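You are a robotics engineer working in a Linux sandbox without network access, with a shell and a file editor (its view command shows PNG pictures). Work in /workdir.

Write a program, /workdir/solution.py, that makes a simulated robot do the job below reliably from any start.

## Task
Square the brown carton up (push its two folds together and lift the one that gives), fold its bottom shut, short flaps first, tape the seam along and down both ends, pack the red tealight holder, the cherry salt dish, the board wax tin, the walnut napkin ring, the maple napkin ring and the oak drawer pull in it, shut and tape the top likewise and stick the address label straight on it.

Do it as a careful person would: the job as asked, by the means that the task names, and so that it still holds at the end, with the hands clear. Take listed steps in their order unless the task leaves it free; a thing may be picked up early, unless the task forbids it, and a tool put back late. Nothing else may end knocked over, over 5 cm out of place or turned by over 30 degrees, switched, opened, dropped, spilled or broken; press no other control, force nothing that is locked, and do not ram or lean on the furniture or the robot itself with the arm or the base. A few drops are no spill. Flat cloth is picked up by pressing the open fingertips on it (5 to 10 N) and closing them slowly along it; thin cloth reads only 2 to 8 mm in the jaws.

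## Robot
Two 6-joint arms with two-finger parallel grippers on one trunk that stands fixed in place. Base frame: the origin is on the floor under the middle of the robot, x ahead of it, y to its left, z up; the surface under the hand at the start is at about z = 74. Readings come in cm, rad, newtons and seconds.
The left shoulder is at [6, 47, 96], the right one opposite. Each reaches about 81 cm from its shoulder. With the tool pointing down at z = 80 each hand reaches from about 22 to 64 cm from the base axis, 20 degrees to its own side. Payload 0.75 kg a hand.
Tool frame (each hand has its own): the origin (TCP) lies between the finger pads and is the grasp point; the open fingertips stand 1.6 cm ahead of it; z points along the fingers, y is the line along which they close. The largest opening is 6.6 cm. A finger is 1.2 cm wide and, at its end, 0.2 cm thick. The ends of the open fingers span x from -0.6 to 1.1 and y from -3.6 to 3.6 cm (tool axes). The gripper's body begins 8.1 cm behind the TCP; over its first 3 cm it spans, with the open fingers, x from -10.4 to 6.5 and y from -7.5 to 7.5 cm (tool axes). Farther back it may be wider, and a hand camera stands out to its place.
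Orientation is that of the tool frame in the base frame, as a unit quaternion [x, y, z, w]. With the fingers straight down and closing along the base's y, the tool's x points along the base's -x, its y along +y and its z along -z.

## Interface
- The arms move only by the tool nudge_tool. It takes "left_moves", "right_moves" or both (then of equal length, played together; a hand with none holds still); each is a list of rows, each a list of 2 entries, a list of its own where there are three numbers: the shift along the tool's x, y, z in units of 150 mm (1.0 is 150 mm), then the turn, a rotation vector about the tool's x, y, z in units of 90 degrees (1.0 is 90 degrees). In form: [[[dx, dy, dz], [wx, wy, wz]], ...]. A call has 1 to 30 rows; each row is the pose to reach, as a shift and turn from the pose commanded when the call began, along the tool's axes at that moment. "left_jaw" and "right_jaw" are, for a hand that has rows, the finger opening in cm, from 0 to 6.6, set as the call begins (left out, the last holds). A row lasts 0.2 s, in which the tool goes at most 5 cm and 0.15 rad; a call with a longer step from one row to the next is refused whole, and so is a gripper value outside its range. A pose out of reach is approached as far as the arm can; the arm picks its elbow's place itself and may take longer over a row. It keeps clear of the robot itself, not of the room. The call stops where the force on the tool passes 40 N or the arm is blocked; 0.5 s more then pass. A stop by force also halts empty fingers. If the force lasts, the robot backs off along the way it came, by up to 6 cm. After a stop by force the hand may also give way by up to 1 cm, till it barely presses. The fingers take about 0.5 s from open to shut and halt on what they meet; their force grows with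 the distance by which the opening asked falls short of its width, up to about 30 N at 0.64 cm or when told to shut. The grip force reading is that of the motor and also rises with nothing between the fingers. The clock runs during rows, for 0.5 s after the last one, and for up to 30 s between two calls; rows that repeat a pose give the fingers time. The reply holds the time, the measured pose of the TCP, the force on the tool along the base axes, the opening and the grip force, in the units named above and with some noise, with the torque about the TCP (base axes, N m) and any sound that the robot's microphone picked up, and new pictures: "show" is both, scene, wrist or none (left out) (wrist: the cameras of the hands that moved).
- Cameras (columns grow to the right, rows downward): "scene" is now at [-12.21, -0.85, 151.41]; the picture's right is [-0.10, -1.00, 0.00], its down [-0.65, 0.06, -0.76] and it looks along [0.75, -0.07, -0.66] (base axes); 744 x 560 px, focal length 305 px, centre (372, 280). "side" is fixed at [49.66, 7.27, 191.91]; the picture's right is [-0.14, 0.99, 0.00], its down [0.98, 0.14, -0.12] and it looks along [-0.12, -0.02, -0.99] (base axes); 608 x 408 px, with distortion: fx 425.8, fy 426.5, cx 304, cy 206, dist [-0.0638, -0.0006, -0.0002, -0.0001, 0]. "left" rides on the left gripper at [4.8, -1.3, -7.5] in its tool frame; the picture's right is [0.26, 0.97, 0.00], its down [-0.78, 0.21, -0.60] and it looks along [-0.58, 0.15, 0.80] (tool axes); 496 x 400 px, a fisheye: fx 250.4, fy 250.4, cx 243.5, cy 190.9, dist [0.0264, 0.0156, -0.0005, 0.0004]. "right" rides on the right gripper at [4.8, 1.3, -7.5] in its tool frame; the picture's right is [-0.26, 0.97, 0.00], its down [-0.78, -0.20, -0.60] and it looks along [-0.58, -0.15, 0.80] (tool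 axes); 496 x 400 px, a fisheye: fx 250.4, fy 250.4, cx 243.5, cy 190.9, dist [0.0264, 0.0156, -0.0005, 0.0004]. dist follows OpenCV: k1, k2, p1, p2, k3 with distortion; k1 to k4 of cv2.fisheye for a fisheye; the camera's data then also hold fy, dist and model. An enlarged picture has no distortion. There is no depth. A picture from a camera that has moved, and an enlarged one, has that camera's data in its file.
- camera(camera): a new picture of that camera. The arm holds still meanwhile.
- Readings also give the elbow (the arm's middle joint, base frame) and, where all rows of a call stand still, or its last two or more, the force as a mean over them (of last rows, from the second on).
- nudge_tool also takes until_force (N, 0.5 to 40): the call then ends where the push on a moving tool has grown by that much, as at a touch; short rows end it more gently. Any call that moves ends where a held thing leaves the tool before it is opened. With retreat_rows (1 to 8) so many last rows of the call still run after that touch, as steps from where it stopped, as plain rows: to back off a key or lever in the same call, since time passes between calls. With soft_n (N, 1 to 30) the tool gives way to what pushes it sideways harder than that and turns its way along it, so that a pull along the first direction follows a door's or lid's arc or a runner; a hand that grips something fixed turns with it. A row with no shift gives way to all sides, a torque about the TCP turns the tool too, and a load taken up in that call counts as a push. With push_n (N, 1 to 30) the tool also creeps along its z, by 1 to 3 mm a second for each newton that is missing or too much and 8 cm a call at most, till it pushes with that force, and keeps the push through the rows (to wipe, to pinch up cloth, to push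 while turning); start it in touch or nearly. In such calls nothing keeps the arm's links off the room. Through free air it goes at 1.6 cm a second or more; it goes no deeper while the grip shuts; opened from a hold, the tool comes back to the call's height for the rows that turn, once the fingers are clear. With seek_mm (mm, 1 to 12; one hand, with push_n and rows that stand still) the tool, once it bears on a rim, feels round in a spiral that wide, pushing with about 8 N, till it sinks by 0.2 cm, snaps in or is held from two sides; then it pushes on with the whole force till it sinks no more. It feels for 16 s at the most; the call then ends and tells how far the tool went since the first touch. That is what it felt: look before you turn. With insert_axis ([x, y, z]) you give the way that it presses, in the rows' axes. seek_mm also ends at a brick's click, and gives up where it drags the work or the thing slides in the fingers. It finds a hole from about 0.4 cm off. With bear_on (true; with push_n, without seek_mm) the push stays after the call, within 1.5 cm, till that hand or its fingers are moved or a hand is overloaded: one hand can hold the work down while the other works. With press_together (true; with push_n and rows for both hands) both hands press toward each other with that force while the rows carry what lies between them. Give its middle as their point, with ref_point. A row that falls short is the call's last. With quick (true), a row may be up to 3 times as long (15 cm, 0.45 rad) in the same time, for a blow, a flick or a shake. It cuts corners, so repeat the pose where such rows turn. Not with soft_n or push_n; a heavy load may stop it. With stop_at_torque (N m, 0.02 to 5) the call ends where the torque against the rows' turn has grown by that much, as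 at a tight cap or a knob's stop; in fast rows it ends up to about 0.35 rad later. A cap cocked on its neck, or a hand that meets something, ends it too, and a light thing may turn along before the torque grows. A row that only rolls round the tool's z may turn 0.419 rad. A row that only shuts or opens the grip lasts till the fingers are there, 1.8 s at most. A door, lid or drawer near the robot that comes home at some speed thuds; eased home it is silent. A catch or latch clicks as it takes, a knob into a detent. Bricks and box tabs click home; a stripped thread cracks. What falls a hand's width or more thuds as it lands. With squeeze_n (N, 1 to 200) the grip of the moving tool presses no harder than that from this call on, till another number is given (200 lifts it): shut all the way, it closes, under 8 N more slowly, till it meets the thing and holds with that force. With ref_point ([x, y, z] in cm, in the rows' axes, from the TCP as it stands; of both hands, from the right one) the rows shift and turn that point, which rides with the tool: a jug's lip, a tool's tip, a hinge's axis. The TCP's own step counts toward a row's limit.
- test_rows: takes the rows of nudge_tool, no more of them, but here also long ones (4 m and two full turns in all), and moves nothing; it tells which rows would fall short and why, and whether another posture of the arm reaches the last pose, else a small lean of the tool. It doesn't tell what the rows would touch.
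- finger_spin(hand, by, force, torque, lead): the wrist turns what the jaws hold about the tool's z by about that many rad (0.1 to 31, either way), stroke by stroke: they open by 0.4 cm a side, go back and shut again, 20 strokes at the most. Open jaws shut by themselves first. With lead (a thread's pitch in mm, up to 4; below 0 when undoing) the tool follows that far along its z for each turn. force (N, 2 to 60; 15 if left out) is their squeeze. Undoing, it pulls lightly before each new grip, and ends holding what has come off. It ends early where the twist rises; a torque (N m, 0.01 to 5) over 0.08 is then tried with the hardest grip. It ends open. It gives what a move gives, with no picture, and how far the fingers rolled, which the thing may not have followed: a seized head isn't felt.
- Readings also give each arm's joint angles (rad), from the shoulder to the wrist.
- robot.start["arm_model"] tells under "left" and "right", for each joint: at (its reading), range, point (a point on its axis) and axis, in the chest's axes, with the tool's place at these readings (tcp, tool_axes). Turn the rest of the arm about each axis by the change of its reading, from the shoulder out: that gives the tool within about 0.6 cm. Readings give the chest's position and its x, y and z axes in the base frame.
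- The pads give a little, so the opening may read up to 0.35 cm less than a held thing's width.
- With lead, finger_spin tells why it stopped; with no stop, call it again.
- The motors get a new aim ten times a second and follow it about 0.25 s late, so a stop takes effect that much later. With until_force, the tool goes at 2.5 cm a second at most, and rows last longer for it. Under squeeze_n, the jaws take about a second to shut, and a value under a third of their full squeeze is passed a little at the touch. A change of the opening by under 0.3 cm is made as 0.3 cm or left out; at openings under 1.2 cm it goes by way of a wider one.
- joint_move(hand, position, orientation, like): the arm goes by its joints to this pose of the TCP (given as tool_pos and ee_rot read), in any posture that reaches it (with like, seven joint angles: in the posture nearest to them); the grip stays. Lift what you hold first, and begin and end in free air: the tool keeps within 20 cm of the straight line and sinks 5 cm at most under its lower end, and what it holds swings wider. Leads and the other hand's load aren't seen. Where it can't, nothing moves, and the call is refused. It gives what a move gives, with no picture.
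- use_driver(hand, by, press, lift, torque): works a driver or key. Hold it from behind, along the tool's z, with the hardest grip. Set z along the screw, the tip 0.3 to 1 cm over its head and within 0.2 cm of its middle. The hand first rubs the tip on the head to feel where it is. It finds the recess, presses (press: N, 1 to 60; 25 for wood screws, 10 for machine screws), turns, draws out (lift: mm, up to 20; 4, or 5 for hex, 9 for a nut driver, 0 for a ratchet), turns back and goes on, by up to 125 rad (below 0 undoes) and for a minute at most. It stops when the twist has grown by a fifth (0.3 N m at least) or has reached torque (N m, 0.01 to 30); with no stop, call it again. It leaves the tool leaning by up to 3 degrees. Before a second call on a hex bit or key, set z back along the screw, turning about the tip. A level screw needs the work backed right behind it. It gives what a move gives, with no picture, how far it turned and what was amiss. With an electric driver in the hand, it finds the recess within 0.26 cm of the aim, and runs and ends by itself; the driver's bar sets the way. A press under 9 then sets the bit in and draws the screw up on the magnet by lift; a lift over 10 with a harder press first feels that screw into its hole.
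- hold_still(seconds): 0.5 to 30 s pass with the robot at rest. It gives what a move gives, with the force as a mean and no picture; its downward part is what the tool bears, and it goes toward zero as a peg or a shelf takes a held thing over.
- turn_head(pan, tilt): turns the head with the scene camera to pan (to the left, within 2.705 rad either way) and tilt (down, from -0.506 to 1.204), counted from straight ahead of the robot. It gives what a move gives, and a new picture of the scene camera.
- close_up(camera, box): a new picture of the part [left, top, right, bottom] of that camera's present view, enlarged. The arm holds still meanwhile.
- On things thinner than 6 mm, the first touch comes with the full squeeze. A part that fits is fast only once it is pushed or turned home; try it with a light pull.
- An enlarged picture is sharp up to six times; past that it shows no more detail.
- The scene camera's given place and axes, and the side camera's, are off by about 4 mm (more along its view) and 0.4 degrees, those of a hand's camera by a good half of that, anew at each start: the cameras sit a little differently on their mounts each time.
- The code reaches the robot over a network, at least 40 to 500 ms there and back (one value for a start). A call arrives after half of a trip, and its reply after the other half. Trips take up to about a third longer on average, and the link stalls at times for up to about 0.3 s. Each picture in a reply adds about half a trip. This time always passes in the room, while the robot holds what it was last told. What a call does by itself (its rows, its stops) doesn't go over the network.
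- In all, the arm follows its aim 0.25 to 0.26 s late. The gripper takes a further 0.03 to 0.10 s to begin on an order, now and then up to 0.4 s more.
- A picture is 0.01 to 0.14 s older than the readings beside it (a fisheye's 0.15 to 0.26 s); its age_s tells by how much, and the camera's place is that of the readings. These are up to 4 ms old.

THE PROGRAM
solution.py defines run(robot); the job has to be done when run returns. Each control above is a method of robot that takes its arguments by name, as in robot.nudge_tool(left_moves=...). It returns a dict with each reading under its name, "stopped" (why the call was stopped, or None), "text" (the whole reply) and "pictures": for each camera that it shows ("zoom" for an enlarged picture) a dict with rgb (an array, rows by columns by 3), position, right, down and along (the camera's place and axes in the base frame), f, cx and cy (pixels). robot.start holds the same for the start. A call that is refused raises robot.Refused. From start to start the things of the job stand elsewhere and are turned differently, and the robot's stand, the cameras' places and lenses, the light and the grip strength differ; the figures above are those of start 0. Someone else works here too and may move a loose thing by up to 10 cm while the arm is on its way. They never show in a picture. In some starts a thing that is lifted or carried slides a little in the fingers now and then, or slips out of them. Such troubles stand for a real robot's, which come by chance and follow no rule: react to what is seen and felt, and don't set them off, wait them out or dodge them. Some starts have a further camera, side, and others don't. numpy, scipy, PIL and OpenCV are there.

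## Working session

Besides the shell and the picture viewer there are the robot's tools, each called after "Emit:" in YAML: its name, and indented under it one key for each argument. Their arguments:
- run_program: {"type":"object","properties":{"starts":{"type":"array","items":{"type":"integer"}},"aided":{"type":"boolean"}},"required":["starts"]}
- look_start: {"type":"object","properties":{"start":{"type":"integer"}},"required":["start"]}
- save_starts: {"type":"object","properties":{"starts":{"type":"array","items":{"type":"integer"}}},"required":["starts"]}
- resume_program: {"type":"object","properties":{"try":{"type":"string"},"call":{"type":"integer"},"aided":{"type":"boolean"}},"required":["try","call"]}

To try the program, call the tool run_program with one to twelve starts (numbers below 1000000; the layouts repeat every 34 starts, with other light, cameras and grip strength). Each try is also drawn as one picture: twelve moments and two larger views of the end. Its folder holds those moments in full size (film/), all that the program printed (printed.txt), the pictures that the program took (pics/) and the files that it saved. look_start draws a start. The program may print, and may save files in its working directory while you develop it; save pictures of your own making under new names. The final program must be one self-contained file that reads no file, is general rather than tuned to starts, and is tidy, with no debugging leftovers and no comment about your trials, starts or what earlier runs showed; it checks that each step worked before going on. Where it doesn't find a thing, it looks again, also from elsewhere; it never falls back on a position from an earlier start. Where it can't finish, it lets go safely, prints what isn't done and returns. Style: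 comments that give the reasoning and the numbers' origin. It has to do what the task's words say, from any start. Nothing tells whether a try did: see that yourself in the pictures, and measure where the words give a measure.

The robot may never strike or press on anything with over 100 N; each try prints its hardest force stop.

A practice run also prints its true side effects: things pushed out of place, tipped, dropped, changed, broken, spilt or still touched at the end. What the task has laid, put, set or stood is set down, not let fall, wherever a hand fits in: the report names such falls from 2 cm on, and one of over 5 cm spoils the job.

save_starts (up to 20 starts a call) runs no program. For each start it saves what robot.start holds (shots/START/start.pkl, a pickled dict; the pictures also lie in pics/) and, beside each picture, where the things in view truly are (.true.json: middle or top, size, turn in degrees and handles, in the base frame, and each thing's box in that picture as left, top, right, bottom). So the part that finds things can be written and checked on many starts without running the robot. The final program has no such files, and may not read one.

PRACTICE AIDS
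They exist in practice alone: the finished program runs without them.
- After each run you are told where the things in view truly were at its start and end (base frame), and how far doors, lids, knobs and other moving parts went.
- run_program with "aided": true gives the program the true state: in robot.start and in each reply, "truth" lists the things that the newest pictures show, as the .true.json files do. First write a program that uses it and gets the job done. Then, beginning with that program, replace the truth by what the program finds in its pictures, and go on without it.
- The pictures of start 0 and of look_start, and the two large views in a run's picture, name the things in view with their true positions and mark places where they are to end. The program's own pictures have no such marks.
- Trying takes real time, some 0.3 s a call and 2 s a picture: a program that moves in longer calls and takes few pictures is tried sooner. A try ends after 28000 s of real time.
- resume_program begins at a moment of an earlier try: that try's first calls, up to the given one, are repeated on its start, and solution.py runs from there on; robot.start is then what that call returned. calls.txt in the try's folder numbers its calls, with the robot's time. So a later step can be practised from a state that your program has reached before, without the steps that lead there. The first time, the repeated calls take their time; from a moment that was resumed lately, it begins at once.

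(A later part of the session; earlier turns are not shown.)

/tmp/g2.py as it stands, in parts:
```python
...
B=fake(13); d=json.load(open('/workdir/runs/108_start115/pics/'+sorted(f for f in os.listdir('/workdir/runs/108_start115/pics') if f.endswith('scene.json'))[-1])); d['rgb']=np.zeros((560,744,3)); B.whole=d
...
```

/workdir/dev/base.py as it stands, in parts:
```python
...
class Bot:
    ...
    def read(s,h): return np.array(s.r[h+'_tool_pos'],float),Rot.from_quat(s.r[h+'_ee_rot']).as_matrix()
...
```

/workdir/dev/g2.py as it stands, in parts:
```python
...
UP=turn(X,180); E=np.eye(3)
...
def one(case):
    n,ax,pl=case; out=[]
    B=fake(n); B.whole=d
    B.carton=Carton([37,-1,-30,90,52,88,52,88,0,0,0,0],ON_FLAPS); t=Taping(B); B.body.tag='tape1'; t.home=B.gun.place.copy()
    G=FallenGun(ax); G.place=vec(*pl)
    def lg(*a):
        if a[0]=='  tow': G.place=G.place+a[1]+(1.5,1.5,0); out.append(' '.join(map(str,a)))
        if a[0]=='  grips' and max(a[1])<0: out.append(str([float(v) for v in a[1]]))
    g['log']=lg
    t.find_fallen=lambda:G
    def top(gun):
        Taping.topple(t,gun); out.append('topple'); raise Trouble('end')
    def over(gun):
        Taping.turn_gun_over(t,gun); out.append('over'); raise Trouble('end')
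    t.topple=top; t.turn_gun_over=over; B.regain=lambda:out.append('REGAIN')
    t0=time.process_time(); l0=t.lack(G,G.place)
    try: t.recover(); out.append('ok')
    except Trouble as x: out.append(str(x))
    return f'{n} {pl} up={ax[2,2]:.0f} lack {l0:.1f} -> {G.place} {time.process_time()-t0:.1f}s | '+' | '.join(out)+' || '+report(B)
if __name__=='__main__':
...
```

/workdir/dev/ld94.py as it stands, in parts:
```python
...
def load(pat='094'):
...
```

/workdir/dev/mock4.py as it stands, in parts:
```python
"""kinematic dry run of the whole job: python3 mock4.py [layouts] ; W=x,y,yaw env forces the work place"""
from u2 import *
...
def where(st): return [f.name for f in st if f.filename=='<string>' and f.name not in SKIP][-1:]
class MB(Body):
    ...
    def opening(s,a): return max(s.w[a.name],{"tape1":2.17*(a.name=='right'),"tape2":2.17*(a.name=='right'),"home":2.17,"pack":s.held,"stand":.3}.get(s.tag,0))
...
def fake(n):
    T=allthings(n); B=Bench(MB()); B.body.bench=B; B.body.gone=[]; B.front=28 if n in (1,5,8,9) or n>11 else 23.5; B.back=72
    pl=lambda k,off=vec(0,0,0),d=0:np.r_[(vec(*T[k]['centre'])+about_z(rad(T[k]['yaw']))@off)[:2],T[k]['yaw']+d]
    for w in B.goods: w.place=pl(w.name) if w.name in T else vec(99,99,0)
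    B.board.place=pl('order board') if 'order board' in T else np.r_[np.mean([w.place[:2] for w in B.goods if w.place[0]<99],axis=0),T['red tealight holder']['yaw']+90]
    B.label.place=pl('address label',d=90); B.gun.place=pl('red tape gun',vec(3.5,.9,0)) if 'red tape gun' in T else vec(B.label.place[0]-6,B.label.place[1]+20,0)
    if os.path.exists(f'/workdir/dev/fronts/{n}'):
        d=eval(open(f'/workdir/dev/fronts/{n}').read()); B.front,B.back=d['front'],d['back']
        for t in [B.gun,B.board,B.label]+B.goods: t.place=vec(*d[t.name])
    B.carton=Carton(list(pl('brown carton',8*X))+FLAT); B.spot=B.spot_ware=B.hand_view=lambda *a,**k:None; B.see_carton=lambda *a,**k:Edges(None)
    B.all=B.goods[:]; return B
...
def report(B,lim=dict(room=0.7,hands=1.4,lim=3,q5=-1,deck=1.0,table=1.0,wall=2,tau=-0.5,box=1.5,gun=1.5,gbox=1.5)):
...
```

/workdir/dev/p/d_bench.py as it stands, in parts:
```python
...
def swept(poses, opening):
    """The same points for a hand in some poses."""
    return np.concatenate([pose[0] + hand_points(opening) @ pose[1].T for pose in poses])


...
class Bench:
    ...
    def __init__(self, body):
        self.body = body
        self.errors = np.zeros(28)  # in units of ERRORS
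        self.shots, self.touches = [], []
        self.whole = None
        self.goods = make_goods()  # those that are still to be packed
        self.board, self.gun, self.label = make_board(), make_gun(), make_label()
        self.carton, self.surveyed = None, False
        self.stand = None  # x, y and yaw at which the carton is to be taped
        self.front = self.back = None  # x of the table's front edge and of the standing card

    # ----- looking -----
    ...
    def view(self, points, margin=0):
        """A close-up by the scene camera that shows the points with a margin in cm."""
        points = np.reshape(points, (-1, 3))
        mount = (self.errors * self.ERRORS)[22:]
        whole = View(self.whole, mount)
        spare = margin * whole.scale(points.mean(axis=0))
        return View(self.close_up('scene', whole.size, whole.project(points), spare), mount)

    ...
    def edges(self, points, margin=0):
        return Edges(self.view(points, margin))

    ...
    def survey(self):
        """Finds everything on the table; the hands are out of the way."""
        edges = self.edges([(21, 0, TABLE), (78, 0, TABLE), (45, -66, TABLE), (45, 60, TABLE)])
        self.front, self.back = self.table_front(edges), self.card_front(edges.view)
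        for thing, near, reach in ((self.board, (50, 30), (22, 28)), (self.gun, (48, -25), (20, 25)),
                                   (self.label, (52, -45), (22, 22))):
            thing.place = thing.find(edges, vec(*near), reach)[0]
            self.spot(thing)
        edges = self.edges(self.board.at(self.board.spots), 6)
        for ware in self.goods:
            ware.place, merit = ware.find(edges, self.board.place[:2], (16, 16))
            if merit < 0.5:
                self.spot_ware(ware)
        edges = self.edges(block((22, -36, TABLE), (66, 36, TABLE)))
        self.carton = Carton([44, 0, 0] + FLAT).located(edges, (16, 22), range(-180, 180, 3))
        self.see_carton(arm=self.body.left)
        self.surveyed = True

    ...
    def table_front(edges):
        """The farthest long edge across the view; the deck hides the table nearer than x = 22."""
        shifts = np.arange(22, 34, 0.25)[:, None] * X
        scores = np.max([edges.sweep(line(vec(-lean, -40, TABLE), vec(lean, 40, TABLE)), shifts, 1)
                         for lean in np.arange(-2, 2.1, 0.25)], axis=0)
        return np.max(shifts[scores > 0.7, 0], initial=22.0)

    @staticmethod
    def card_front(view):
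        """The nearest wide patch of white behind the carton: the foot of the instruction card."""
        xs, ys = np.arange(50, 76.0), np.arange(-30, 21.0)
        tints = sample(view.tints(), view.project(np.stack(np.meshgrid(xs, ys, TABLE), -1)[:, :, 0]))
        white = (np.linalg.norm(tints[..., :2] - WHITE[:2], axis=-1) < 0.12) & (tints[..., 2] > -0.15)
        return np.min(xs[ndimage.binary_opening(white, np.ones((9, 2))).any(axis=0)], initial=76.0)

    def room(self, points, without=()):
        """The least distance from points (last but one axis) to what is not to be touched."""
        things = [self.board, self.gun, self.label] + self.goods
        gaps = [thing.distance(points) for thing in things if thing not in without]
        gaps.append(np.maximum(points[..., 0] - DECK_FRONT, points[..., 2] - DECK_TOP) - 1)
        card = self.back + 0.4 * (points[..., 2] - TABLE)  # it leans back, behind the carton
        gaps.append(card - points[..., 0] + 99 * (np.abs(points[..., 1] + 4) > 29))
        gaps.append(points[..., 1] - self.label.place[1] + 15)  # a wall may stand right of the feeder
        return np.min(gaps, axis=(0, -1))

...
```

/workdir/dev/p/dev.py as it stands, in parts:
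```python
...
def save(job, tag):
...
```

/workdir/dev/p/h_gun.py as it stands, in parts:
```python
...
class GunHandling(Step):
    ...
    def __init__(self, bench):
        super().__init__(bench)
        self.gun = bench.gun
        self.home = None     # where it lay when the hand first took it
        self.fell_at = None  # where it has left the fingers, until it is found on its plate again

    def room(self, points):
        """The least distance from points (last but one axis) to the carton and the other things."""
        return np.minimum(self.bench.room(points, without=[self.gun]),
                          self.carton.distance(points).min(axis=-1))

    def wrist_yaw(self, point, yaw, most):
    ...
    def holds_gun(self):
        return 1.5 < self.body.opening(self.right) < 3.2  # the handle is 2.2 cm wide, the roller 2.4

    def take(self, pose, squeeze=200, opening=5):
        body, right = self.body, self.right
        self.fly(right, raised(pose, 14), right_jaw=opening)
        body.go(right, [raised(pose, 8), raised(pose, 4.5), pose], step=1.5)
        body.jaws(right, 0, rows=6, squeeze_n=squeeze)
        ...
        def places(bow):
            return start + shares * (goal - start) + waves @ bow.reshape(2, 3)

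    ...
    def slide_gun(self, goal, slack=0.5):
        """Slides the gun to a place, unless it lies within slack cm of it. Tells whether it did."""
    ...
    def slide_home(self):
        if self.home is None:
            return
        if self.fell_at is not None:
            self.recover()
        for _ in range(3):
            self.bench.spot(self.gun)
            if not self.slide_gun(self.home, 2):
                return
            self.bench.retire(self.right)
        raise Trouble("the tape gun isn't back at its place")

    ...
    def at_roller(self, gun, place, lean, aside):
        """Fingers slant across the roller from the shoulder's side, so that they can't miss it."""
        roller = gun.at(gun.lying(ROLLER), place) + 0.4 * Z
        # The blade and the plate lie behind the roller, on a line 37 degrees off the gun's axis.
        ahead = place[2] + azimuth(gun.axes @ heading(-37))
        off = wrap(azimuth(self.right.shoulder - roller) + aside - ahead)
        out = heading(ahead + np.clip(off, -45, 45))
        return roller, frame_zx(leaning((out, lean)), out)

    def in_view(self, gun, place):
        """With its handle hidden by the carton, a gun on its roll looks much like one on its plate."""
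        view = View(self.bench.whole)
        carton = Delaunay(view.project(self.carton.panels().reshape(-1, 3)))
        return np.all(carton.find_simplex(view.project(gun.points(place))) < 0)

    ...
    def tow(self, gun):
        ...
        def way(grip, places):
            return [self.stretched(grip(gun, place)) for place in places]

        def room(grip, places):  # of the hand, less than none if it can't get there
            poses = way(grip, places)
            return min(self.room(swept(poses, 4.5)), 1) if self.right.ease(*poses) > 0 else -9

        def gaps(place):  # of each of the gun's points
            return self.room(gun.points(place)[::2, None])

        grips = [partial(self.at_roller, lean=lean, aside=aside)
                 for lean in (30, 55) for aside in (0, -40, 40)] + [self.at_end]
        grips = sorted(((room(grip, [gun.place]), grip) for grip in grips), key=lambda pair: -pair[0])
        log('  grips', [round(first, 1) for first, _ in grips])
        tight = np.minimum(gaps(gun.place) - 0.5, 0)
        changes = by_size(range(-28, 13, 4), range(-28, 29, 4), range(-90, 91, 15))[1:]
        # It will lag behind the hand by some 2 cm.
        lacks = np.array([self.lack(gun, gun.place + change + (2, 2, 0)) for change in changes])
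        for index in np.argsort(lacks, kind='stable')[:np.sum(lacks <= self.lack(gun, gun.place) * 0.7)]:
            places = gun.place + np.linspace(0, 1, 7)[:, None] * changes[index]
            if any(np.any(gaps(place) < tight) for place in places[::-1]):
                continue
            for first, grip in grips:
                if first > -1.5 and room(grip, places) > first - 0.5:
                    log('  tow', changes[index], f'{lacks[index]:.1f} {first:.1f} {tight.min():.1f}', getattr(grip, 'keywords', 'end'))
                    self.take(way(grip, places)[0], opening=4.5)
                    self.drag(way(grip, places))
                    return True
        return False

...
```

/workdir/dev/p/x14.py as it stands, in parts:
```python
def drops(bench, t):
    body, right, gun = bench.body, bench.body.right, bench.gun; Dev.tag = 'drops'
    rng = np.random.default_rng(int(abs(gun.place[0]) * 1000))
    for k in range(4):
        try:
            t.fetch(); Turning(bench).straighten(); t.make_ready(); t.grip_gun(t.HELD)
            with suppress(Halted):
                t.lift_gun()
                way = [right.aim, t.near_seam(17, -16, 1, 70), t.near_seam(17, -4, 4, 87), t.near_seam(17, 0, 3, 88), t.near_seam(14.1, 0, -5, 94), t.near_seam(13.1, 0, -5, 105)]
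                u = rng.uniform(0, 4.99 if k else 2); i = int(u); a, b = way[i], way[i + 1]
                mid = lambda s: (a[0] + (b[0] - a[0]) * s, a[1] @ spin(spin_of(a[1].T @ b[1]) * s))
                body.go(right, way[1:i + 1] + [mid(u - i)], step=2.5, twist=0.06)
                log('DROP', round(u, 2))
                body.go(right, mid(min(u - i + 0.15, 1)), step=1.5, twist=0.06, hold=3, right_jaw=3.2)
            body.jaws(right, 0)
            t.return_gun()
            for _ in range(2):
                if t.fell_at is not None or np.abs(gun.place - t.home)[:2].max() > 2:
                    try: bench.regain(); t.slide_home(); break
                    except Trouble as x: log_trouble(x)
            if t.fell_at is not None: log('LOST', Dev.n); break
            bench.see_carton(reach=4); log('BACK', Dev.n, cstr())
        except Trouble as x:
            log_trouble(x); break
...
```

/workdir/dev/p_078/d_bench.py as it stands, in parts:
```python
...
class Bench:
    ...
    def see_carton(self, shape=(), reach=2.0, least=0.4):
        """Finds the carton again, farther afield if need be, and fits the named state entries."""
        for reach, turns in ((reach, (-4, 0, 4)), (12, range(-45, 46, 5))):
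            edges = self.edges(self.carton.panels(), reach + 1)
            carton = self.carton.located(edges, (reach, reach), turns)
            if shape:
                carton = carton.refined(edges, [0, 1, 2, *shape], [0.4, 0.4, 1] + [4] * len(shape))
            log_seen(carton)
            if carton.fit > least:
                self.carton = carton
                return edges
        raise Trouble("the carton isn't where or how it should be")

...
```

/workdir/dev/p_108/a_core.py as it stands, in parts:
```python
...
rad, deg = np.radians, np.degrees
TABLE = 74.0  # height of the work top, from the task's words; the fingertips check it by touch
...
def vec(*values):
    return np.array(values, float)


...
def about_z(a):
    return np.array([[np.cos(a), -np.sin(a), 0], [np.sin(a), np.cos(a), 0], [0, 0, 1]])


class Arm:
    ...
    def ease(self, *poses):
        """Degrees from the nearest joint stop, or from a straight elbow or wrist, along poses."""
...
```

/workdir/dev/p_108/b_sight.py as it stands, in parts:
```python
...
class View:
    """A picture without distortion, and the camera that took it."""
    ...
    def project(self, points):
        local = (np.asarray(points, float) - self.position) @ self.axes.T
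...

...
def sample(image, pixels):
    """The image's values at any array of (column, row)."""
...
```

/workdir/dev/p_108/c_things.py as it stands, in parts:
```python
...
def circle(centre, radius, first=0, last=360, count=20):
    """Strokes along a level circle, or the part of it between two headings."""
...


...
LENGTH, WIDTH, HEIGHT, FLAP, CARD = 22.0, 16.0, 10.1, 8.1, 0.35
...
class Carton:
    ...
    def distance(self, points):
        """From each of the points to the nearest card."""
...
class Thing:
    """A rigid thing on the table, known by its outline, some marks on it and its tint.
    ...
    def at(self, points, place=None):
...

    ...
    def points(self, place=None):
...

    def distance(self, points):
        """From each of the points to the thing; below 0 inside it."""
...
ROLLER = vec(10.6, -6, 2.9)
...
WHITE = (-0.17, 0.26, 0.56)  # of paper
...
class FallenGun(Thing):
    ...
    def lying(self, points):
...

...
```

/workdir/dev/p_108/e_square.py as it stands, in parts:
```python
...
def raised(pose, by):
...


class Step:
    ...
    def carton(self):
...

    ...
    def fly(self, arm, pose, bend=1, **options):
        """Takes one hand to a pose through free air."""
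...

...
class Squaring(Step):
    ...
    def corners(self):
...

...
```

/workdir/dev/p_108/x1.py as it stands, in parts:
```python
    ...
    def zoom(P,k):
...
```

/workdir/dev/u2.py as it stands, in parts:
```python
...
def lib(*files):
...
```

```bash
cd /workdir/dev; cat > g4.py <<'EOF'
from u2 import *
import json,glob; from PIL import Image
g=lib('a_core.py','b_sight.py','c_things.py','d_bench.py'); globals().update(g)
ims=[]
for r in sorted(glob.glob('/workdir/runs/10[458]_start*')):
    fs=sorted(glob.glob(r+'/pics/*zoom.json'))
    if len(fs)<25: continue
    d=json.load(open(fs[24])); d['rgb']=np.array(Image.open(fs[24][:-4]+'png').convert('RGB')); view=View(d)
    xs, ys = np.arange(50, 90.0), np.arange(-36, 27.0)
    P=np.stack(np.meshgrid(xs, ys, TABLE), -1)[:, :, 0]
    tints = sample(view.tints(), view.project(P))
    white = (np.linalg.norm(tints[..., :2] - WHITE[:2], axis=-1) < 0.12) & (tints[..., 2] > -0.15)
    W=P[ndimage.binary_opening(white, np.ones((9, 2)))]
    if not len(W): print(r[14:],'none',end=' | '); continue
    x=W[:,0].min(); s=W[:,1]*(x+12)/(W[:,0]+12)
    print(r[23:],f'{x:.0f} {s.min():.0f}..{s.max():.0f}',end=' | ')
    im=d['rgb'].copy()
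    for y in (s.min(),s.max()): cv2.circle(im,tuple(view.project(vec(x,y,TABLE)[None])[0].astype(int)),5,(255,0,0),-1)
    c=view.project(vec(x+3,-4,TABLE)[None])[0].astype(int); ims.append(cv2.resize(im[max(c[1]-70,0):c[1]+30,c[0]-130:c[0]+130],(208,80)))
ims+=[ims[0]*0]*(-len(ims)%6)
Image.fromarray(np.vstack([np.hstack(ims[i:i+6]) for i in range(0,len(ims),6)])).save('/tmp/m.png')
EOF
python3 g4.py
```

```text
40 71 -22..19 | 43 75 -10..16 | 46 74 -30..9 | 49 70 -23..18 | 51 69 -16..25 | 52 69 -27..14 | 54 68 -23..3 | 55 68 -26..1 | 57 69 -27..12 | 58 66 -21..19 | 59 70 -31..10 | 61 69 -17..24 | 100 76 -12..18 | 101 75 -21..19 | 102 70 -26..14 | 103 73 -14..12 | 104 68 -20..20 | 105 64 -21..19 | 106 68 -17..24 | 107 72 -12..14 | 108 69 -20..20 | 109 69 -23..17 | 110 76 -11..20 | 111 72 -23..16 | 112 71 -22..20 | 113 69 -23..17 | 114 73 -31..8 | 115 71 -14..22 | 116 69 -17..24 | 117 70 -25..17 | 118 67 -27..11 | 119 70 -17..24 | 120 69 -26..13 | 121 77 -30..1 | 122 70 -23..3 | 123 67 -24..2 | 
```

View /tmp/m.png

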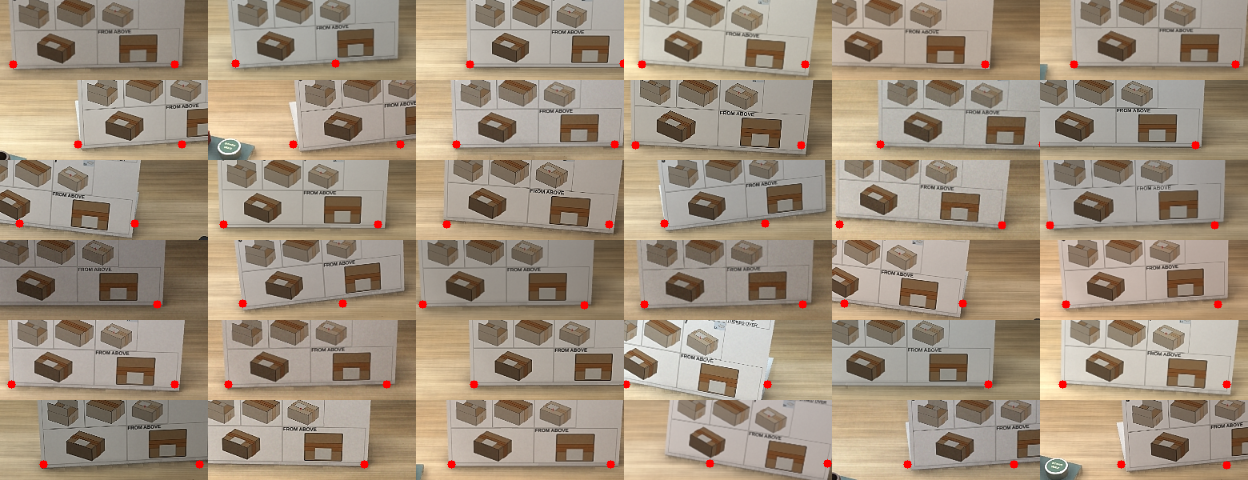

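```bash
cd /workdir/dev; python3 - <<'EOF'
def rep(p,*pairs):
    s=open(p).read()
    for a,b in pairs:
        assert s.count(a)==1,(a,s.count(a)); s=s.replace(a,b)
    open(p,'w').write(s)
rep('p/d_bench.py',
("""        self.front = self.back = None  # x of the table's front edge and of the standing card
""","""        self.front = None  # x of the table's front edge
        self.back = self.card_end = None  # x of the standing card's foot, and y of its right end
"""),
("""        self.front, self.back = self.table_front(edges), self.card_front(edges.view)
""","""        self.front = self.table_front(edges)
        self.back, self.card_end = self.find_card(edges.view)
"""),
('''    def card_front(view):
        """The nearest wide patch of white behind the carton: the foot of the instruction card."""
        xs, ys = np.arange(50, 76.0), np.arange(-30, 21.0)
        tints = sample(view.tints(), view.project(np.stack(np.meshgrid(xs, ys, TABLE), -1)[:, :, 0]))
''','''    def find_card(view):
        """The wide patch of white behind the carton is the instruction card, which is 42 cm wide."""
        grid = np.stack(np.meshgrid(np.arange(50, 90.0), np.arange(-36, 27.0), TABLE), -1)[:, :, 0]
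        tints = sample(view.tints(), view.project(grid))
'''),
("""        return np.min(xs[ndimage.binary_opening(white, np.ones((9, 2))).any(axis=0)], initial=76.0)
""","""        x, y, _ = grid[ndimage.binary_opening(white, np.ones((9, 2)))].T
        foot = np.min(x, initial=76.0)
        y = y * (foot - view.position[0]) / (x - view.position[0])  # its higher parts look wider
        return foot, max(min(np.min(y, initial=0), np.max(y, initial=0) - 42) - 2, -33)
"""),
("""        gaps.append(card - points[..., 0] + 99 * (np.abs(points[..., 1] + 4) > 29))
""","""        beside = np.maximum(self.card_end - points[..., 1], points[..., 1] - 25)
        gaps.append(np.where(beside > 0, 99, card - points[..., 0]))
"""))
rep('p/h_gun.py',
("""        return np.minimum(self.bench.room(points, without=[self.gun]),
                          self.carton.distance(points).min(axis=-1))
""","""        carton = self.carton
        own = (points - carton.top) @ about_z(rad(carton.yaw))
        beyond = np.maximum((np.abs(own[..., :2]) - (LENGTH / 2, WIDTH / 2)).max(axis=-1), own[..., 2])
        gaps = np.where(beyond < 0, beyond, carton.distance(points))  # below 0 inside the carton
        return np.minimum(self.bench.room(points, without=[self.gun]), gaps.min(axis=-1))
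"""),
("""        return 1.5 < self.body.opening(self.right) < 3.2  # the handle is 2.2 cm wide, the roller 2.4

    def take(self, pose, squeeze=200, opening=5):
        body, right = self.body, self.right
        self.fly(right, raised(pose, 14), right_jaw=opening)
""","""        \"\"\"The roller is 2.4 cm thick; the handle is 2.2 cm wide, and 3.8 cm across its corners.\"\"\"
        return 1.5 < self.body.opening(self.right) < 4.2

    def take(self, pose, squeeze=200):
        body, right = self.body, self.right
        self.fly(right, raised(pose, 14), right_jaw=5)
"""),
("""        roller = gun.at(gun.lying(ROLLER), place) + 0.4 * Z
""","""        roller = gun.at(gun.lying(ROLLER), place)
"""),
("np.clip(off, -45, 45)","np.clip(off, -30, 30)"),
("""        return np.all(carton.find_simplex(view.project(gun.points(place))) < 0)""",
 """        points = np.r_[gun.points(place), gun.at(gun.spots, place)]
        return np.all(carton.find_simplex(view.project(points)) < 0)"""),
("""            poses = way(grip, places)
            return min(self.room(swept(poses, 4.5)), 1) if self.right.ease(*poses) > 0 else -9
""","""            poses = way(grip, places)
            off = swept(poses[:1], 5) - gun.at(gun.lying(5.3 * Z), places[0])
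            roll = np.maximum(np.hypot(off[:, 0], off[:, 1]) - 5.4, off[:, 2] + TABLE - 80).min()
            return min(self.room(swept(poses, 5)), roll, 1) if self.right.ease(*poses) > 0 else -9
"""),
("""        grips = [partial(self.at_roller, lean=lean, aside=aside)
                 for lean in (30, 55) for aside in (0, -40, 40)] + [self.at_end]
""","""        grips = [self.at_end] + [partial(self.at_roller, lean=lean, aside=aside)
                                 for lean in (30, 55) for aside in (0, -40, 40)]
"""),
(", opening=4.5)",")"),
("""                    self.fell_at = None
                    return
""","""                    # Its place is known, so it may now lie in the carton's shade or partly hidden.
                    self.fell_at, self.gun.enough = None, 0.2
                    return
"""),
("""            if not self.slide_gun(self.home, 2):
                return
""","""            if not self.slide_gun(self.home, 2):
                self.gun.enough = Thing.enough
                return
"""))
s=open('p/h_gun.py').read()
s=s.replace("""            off = swept(poses[:1], 5) - gun.at(gun.lying(5.3 * Z), places[0])
            roll = np.maximum(np.hypot(off[:, 0], off[:, 1]) - 5.4, off[:, 2] + TABLE - 80).min()
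""","""            off = swept(poses[:1], 5) - gun.at(gun.lying(2.9 * Z))  # from the middle of the roll
            roll = np.maximum(np.hypot(off[:, 0], off[:, 1]) - 5.4, off[:, 2] - 2.9).min()
""")
open('p/h_gun.py','w').write(s)
rep('mock4.py',("B.back=72\n","B.back=72; B.card_end=float(os.environ.get('CE',-33))\n"))
s=open('g2.py').read()
s=s.replace("CASES=[","CASES=[(13,UP,(66.4,-34.5,203)),(7,E,(68.8,-16.3,108.8)),(2,E,(52.8,-19.9,131.9)),(2,E,(66.6,-16.8,115.5)),(7,E,(59.6,-16.3,125)),(27,E,(69.5,-24.9,153.9)),(19,E,(34.5,-19.3,318.2)),(32,UP,(51.3,-31,172.8)),(20,E,(40.8,-20.6,193.6)),")
s=s.replace("+' || '+report(B)","+' || '+' '.join(w for w in report(B).split() if w[:3] not in ('lim','tau') and w[:4]!='tape')")
open('g2.py','w').write(s)
EOF
grep -n "WIDTH" p/c_things.py | head -3; grep -rn "card_front" p *.py | grep -v "^p_"; CE=-25 OMP_NUM_THREADS=1 python3 g2.py | cut -c1-190
```

```text
104:LENGTH, WIDTH, HEIGHT, FLAP, CARD = 22.0, 16.0, 10.1, 8.1, 0.35
124:            self.centre = vec(x, y, TABLE + CARD + WIDTH / 2 * np.sin(rad(self.corner)))
145:        long, short = LENGTH / 2 * X, WIDTH / 2 * heading(self.corner)
c5.py:11:    E=Edges(View(loadp(S[1][1]),mount(run))); o=f'{sno(run)} front {B.table_front(E)} card {B.card_front(E.view)}'
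solution_105.py:1246:        self.front, self.back = self.table_front(edges), self.card_front(edges.view)
solution_105.py:1270:    def card_front(view):
solution_108.py:1246:        self.front, self.back = self.table_front(edges), self.card_front(edges.view)
solution_108.py:1270:    def card_front(view):
13 (66.4, -34.5, 203) up=-1 lack 24.4 -> [ 66.4 -34.5 203. ] 4.6s | [-1.9, -1.9, -1.9, -5.0, -5.1, -5.1, -9.0] | the fallen tape gun is out of reach || 
7 (68.8, -16.3, 108.8) up=1 lack 14.4 -> [ 62.3 -26.8  93.8] 3.0s |   tow [ -8 -12 -15] 0.0 1.0 -5.5 end | ok || room=-7.6 room=-3.3
2 (52.8, -19.9, 131.9) up=1 lack 1.0 -> [ 54.3 -26.4 161.9] 3.7s |   tow [ 0 -8 30] 0.0 1.0 0.0 end | ok || 
2 (66.6, -16.8, 115.5) up=1 lack 13.2 -> [ 56.1 -27.3 160.5] 3.1s |   tow [-12 -12  45] 0.0 1.0 -1.3 end | ok || room=-5.3 room=-3.7 room=0.3
7 (59.6, -16.3, 125) up=1 lack 8.3 -> [ 53.1 -30.8 125. ] 3.3s | [-0.7, -3.5, -3.5, -3.5, -7.0, -7.0, -7.0] |   tow [ -8 -16   0] 0.0 -0.7 0.0 end | ok || room=-2.9 room=-1.0 room=0.4
27 (69.5, -24.9, 153.9) up=1 lack 18.1 -> [ 63.  -27.4  93.9] 2.7s |   tow [ -8  -4 -60] 0.0 1.0 -5.4 {'lean': 30, 'aside': 0} | ok || 
19 (34.5, -19.3, 318.2) up=1 lack 5.0 -> [ 36.  -21.8 318.2] 3.9s |   tow [ 0 -4  0] 0.0 1.0 -1.5 {'lean': 30, 'aside': 0} | ok || 
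32 (51.3, -31, 172.8) up=-1 lack 3.4 -> [ 48.8 -29.5 157.8] 4.0s |   tow [ -4   0 -15] 0.0 1.0 0.0 {'lean': 30, 'aside': -40} | over | end || room=0.4; gun=-5.2
20 (40.8, -20.6, 193.6) up=1 lack 6.0 -> [ 46.3 -23.1 193.6] 3.8s |   tow [ 4 -4  0] 0.0 1.0 0.0 end | ok || 
13 (39.7, -17.7, 238.4) up=1 lack 6.0 -> [ 45.2 -24.2 193.4] 3.8s |   tow [  4  -8 -45] 0.0 -0.3 -2.7 {'lean': 30, 'aside': -40} | ok || deck=0.7; deck=0.6
13 (39.5, -16, 216) up=1 lack 6.0 -> [ 39.5 -16.  216. ] 5.5s | [-1.6, -1.6, -2.0, -3.2, -4.3, -9.0, -9.0] | the fallen tape gun is out of reach || 
13 (39.7, -16.1, 157) up=-1 lack 1.0 -> [ 37.2 -18.6 157. ] 4.1s |   tow [-4 -4  0] 0.0 1.0 -1.6 end | over | end || 
7 (62.7, -4, 89.5) up=1 lack 10.7 -> [ 64.2 -26.5  89.5] 3.2s |   tow [  0 -24   0] 0.0 1.0 -1.4 end | ok || 
7 (60.9, -21, 242) up=1 lack 9.4 -> [ 54.4 -27.5 212. ] 3.2s |   tow [ -8  -8 -30] 0.0 1.0 0.0 {'lean': 30, 'aside': -40} | ok || 
13 (60, -15, 130) up=1 lack 9.9 -> [ 60. -15. 130.] 5.4s | [-3.1, -4.4, -4.4, -4.4, -7.3, -7.3, -7.3] | the fallen tape gun is out of reach || 
7 (70.2, -10.9, 109) up=1 lack 17.7 -> [ 70.2 -10.9 109. ] 4.6s | [-9.0, -9.0, -9.0, -9.0, -9.0, -9.0, -9.0] | the fallen tape gun is out of reach || 
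13 (62, -25, 130) up=1 lack 3.5 -> [ 59.5 -31.5 130. ] 3.4s |   tow [-4 -8  0] 0.0 1.0 0.0 end | ok || 
27 (62.3, -28, 172) up=-1 lack 19.7 -> [ 43.8 -22.5 172. ] 3.4s | [-0.2, -2.2, -2.2, -2.9, -4.6, -9.0, -9.0] |   tow [-20   4   0] 0.0 -0.2 0.0 end | over | end || room=-6.4 room=-0.5 gun=0.
32 (71.2, -26, 174) up=-1 lack 29.1 -> [ 48.7 -28.5 159. ] 2.8s | [-0.1, -0.3, -1.6, -1.7, -3.3, -9.0, -9.0] |   tow [-24  -4 -15] 0.0 -0.1 -4.8 {'lean': 30, 'aside': -40} | over | end || ro
13 (64, -32.5, 165.5) up=-1 lack 19.8 -> [ 65.5 -31.   90.5] 3.3s |   tow [  0   0 -75] 0.0 1.0 0.0 {'lean': 30, 'aside': -40} | over | end || room=0.3; gun=-1.3
2 (50.4, -18.2, -1) up=0 lack 6.9 -> [ 50.4 -18.2  -1. ] 0.0s | topple | end || 
20 (58.6, -28.7, 325) up=0 lack 5.8 -> [ 58.6 -28.7 325. ] 0.0s | topple | end || 
```

```bash
cd /workdir/dev; sed -i 's/for lean in (30, 55) for aside/for lean in (30, 12, 55) for aside/' p/h_gun.py; sed -i "s/+' || '+' '.join.*$//" g2.py; CE=-25 OMP_NUM_THREADS=1 python3 g2.py | cut -c1-170 | grep -E "12,|reach|^13"
```

```text
13 (66.4, -34.5, 203) up=-1 lack 24.4 -> [ 55.9 -25.  113. ] 3.3s |   tow [-12   8 -90] 0.0 -0.7 0.0 {'lean': 12, 'aside': 40} | over | end
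13 (39.7, -17.7, 238.4) up=1 lack 6.0 -> [ 45.2 -24.2 193.4] 3.7s |   tow [  4  -8 -45] 0.0 1.0 -2.7 {'lean': 12, 'aside': 0} | ok
13 (39.5, -16, 216) up=1 lack 6.0 -> [ 41.  -22.5 186. ] 4.1s |   tow [  0  -8 -30] 0.0 0.6 -2.6 {'lean': 12, 'aside': 0} | ok
13 (39.7, -16.1, 157) up=-1 lack 1.0 -> [ 37.2 -18.6 157. ] 4.2s |   tow [-4 -4  0] 0.0 1.0 -1.6 end | over | end
13 (60, -15, 130) up=1 lack 9.9 -> [ 57.5 -29.5 145. ] 3.1s | [-1.4, -1.4, -1.4, -3.1, -4.4, -4.4, -4.4, -7.3, -7.3, -7.3] |   tow [ -4 -16  15] 0.0 -1.4 0.0 {'lean': 12,
7 (70.2, -10.9, 109) up=1 lack 17.7 -> [ 70.2 -10.9 109. ] 4.5s | [-9.0, -9.0, -9.0, -9.0, -9.0, -9.0, -9.0, -9.0, -9.0, -9.0] | the fallen tape gun is out of reach
13 (62, -25, 130) up=1 lack 3.5 -> [ 59.5 -31.5 130. ] 3.1s |   tow [-4 -8  0] 0.0 1.0 0.0 end | ok
32 (71.2, -26, 174) up=-1 lack 29.1 -> [ 48.7 -28.5 159. ] 2.9s |   tow [-24  -4 -15] 0.0 0.6 -4.8 {'lean': 12, 'aside': -40} | over | end
13 (64, -32.5, 165.5) up=-1 lack 19.8 -> [ 65.5 -31.   90.5] 3.6s |   tow [  0   0 -75] 0.0 1.0 0.0 {'lean': 30, 'aside': -40} | over | end
```

```bash
cd /workdir/dev; grep -n "for lean in" p/h_gun.py; grep -c card_end p/d_bench.py; OMP_NUM_THREADS=1 timeout 560 python3 mock4.py > /tmp/mock4.txt 2>&1; wc -l < /tmp/mock4.txt; grep -c '!' /tmp/mock4.txt; grep -E "Trace|Error" /tmp/mock4.txt | head; sed -i 's/u = rng.uniform(0, 4.99 if k else 2)/u = rng.uniform(0, (0.8, 0.8, 2, 4.99)[k])/; s/\* 1000))/* 1000) + 1)/' p/x14.py; cd p; ./mk [a-k]_*.py dev.py x14.py; python3 -m py_compile /workdir/solution.py
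```

```text
244:                                 for lean in (30, 12, 55) for aside in (0, -40, 40)]
3
34
0
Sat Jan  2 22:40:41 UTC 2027
```

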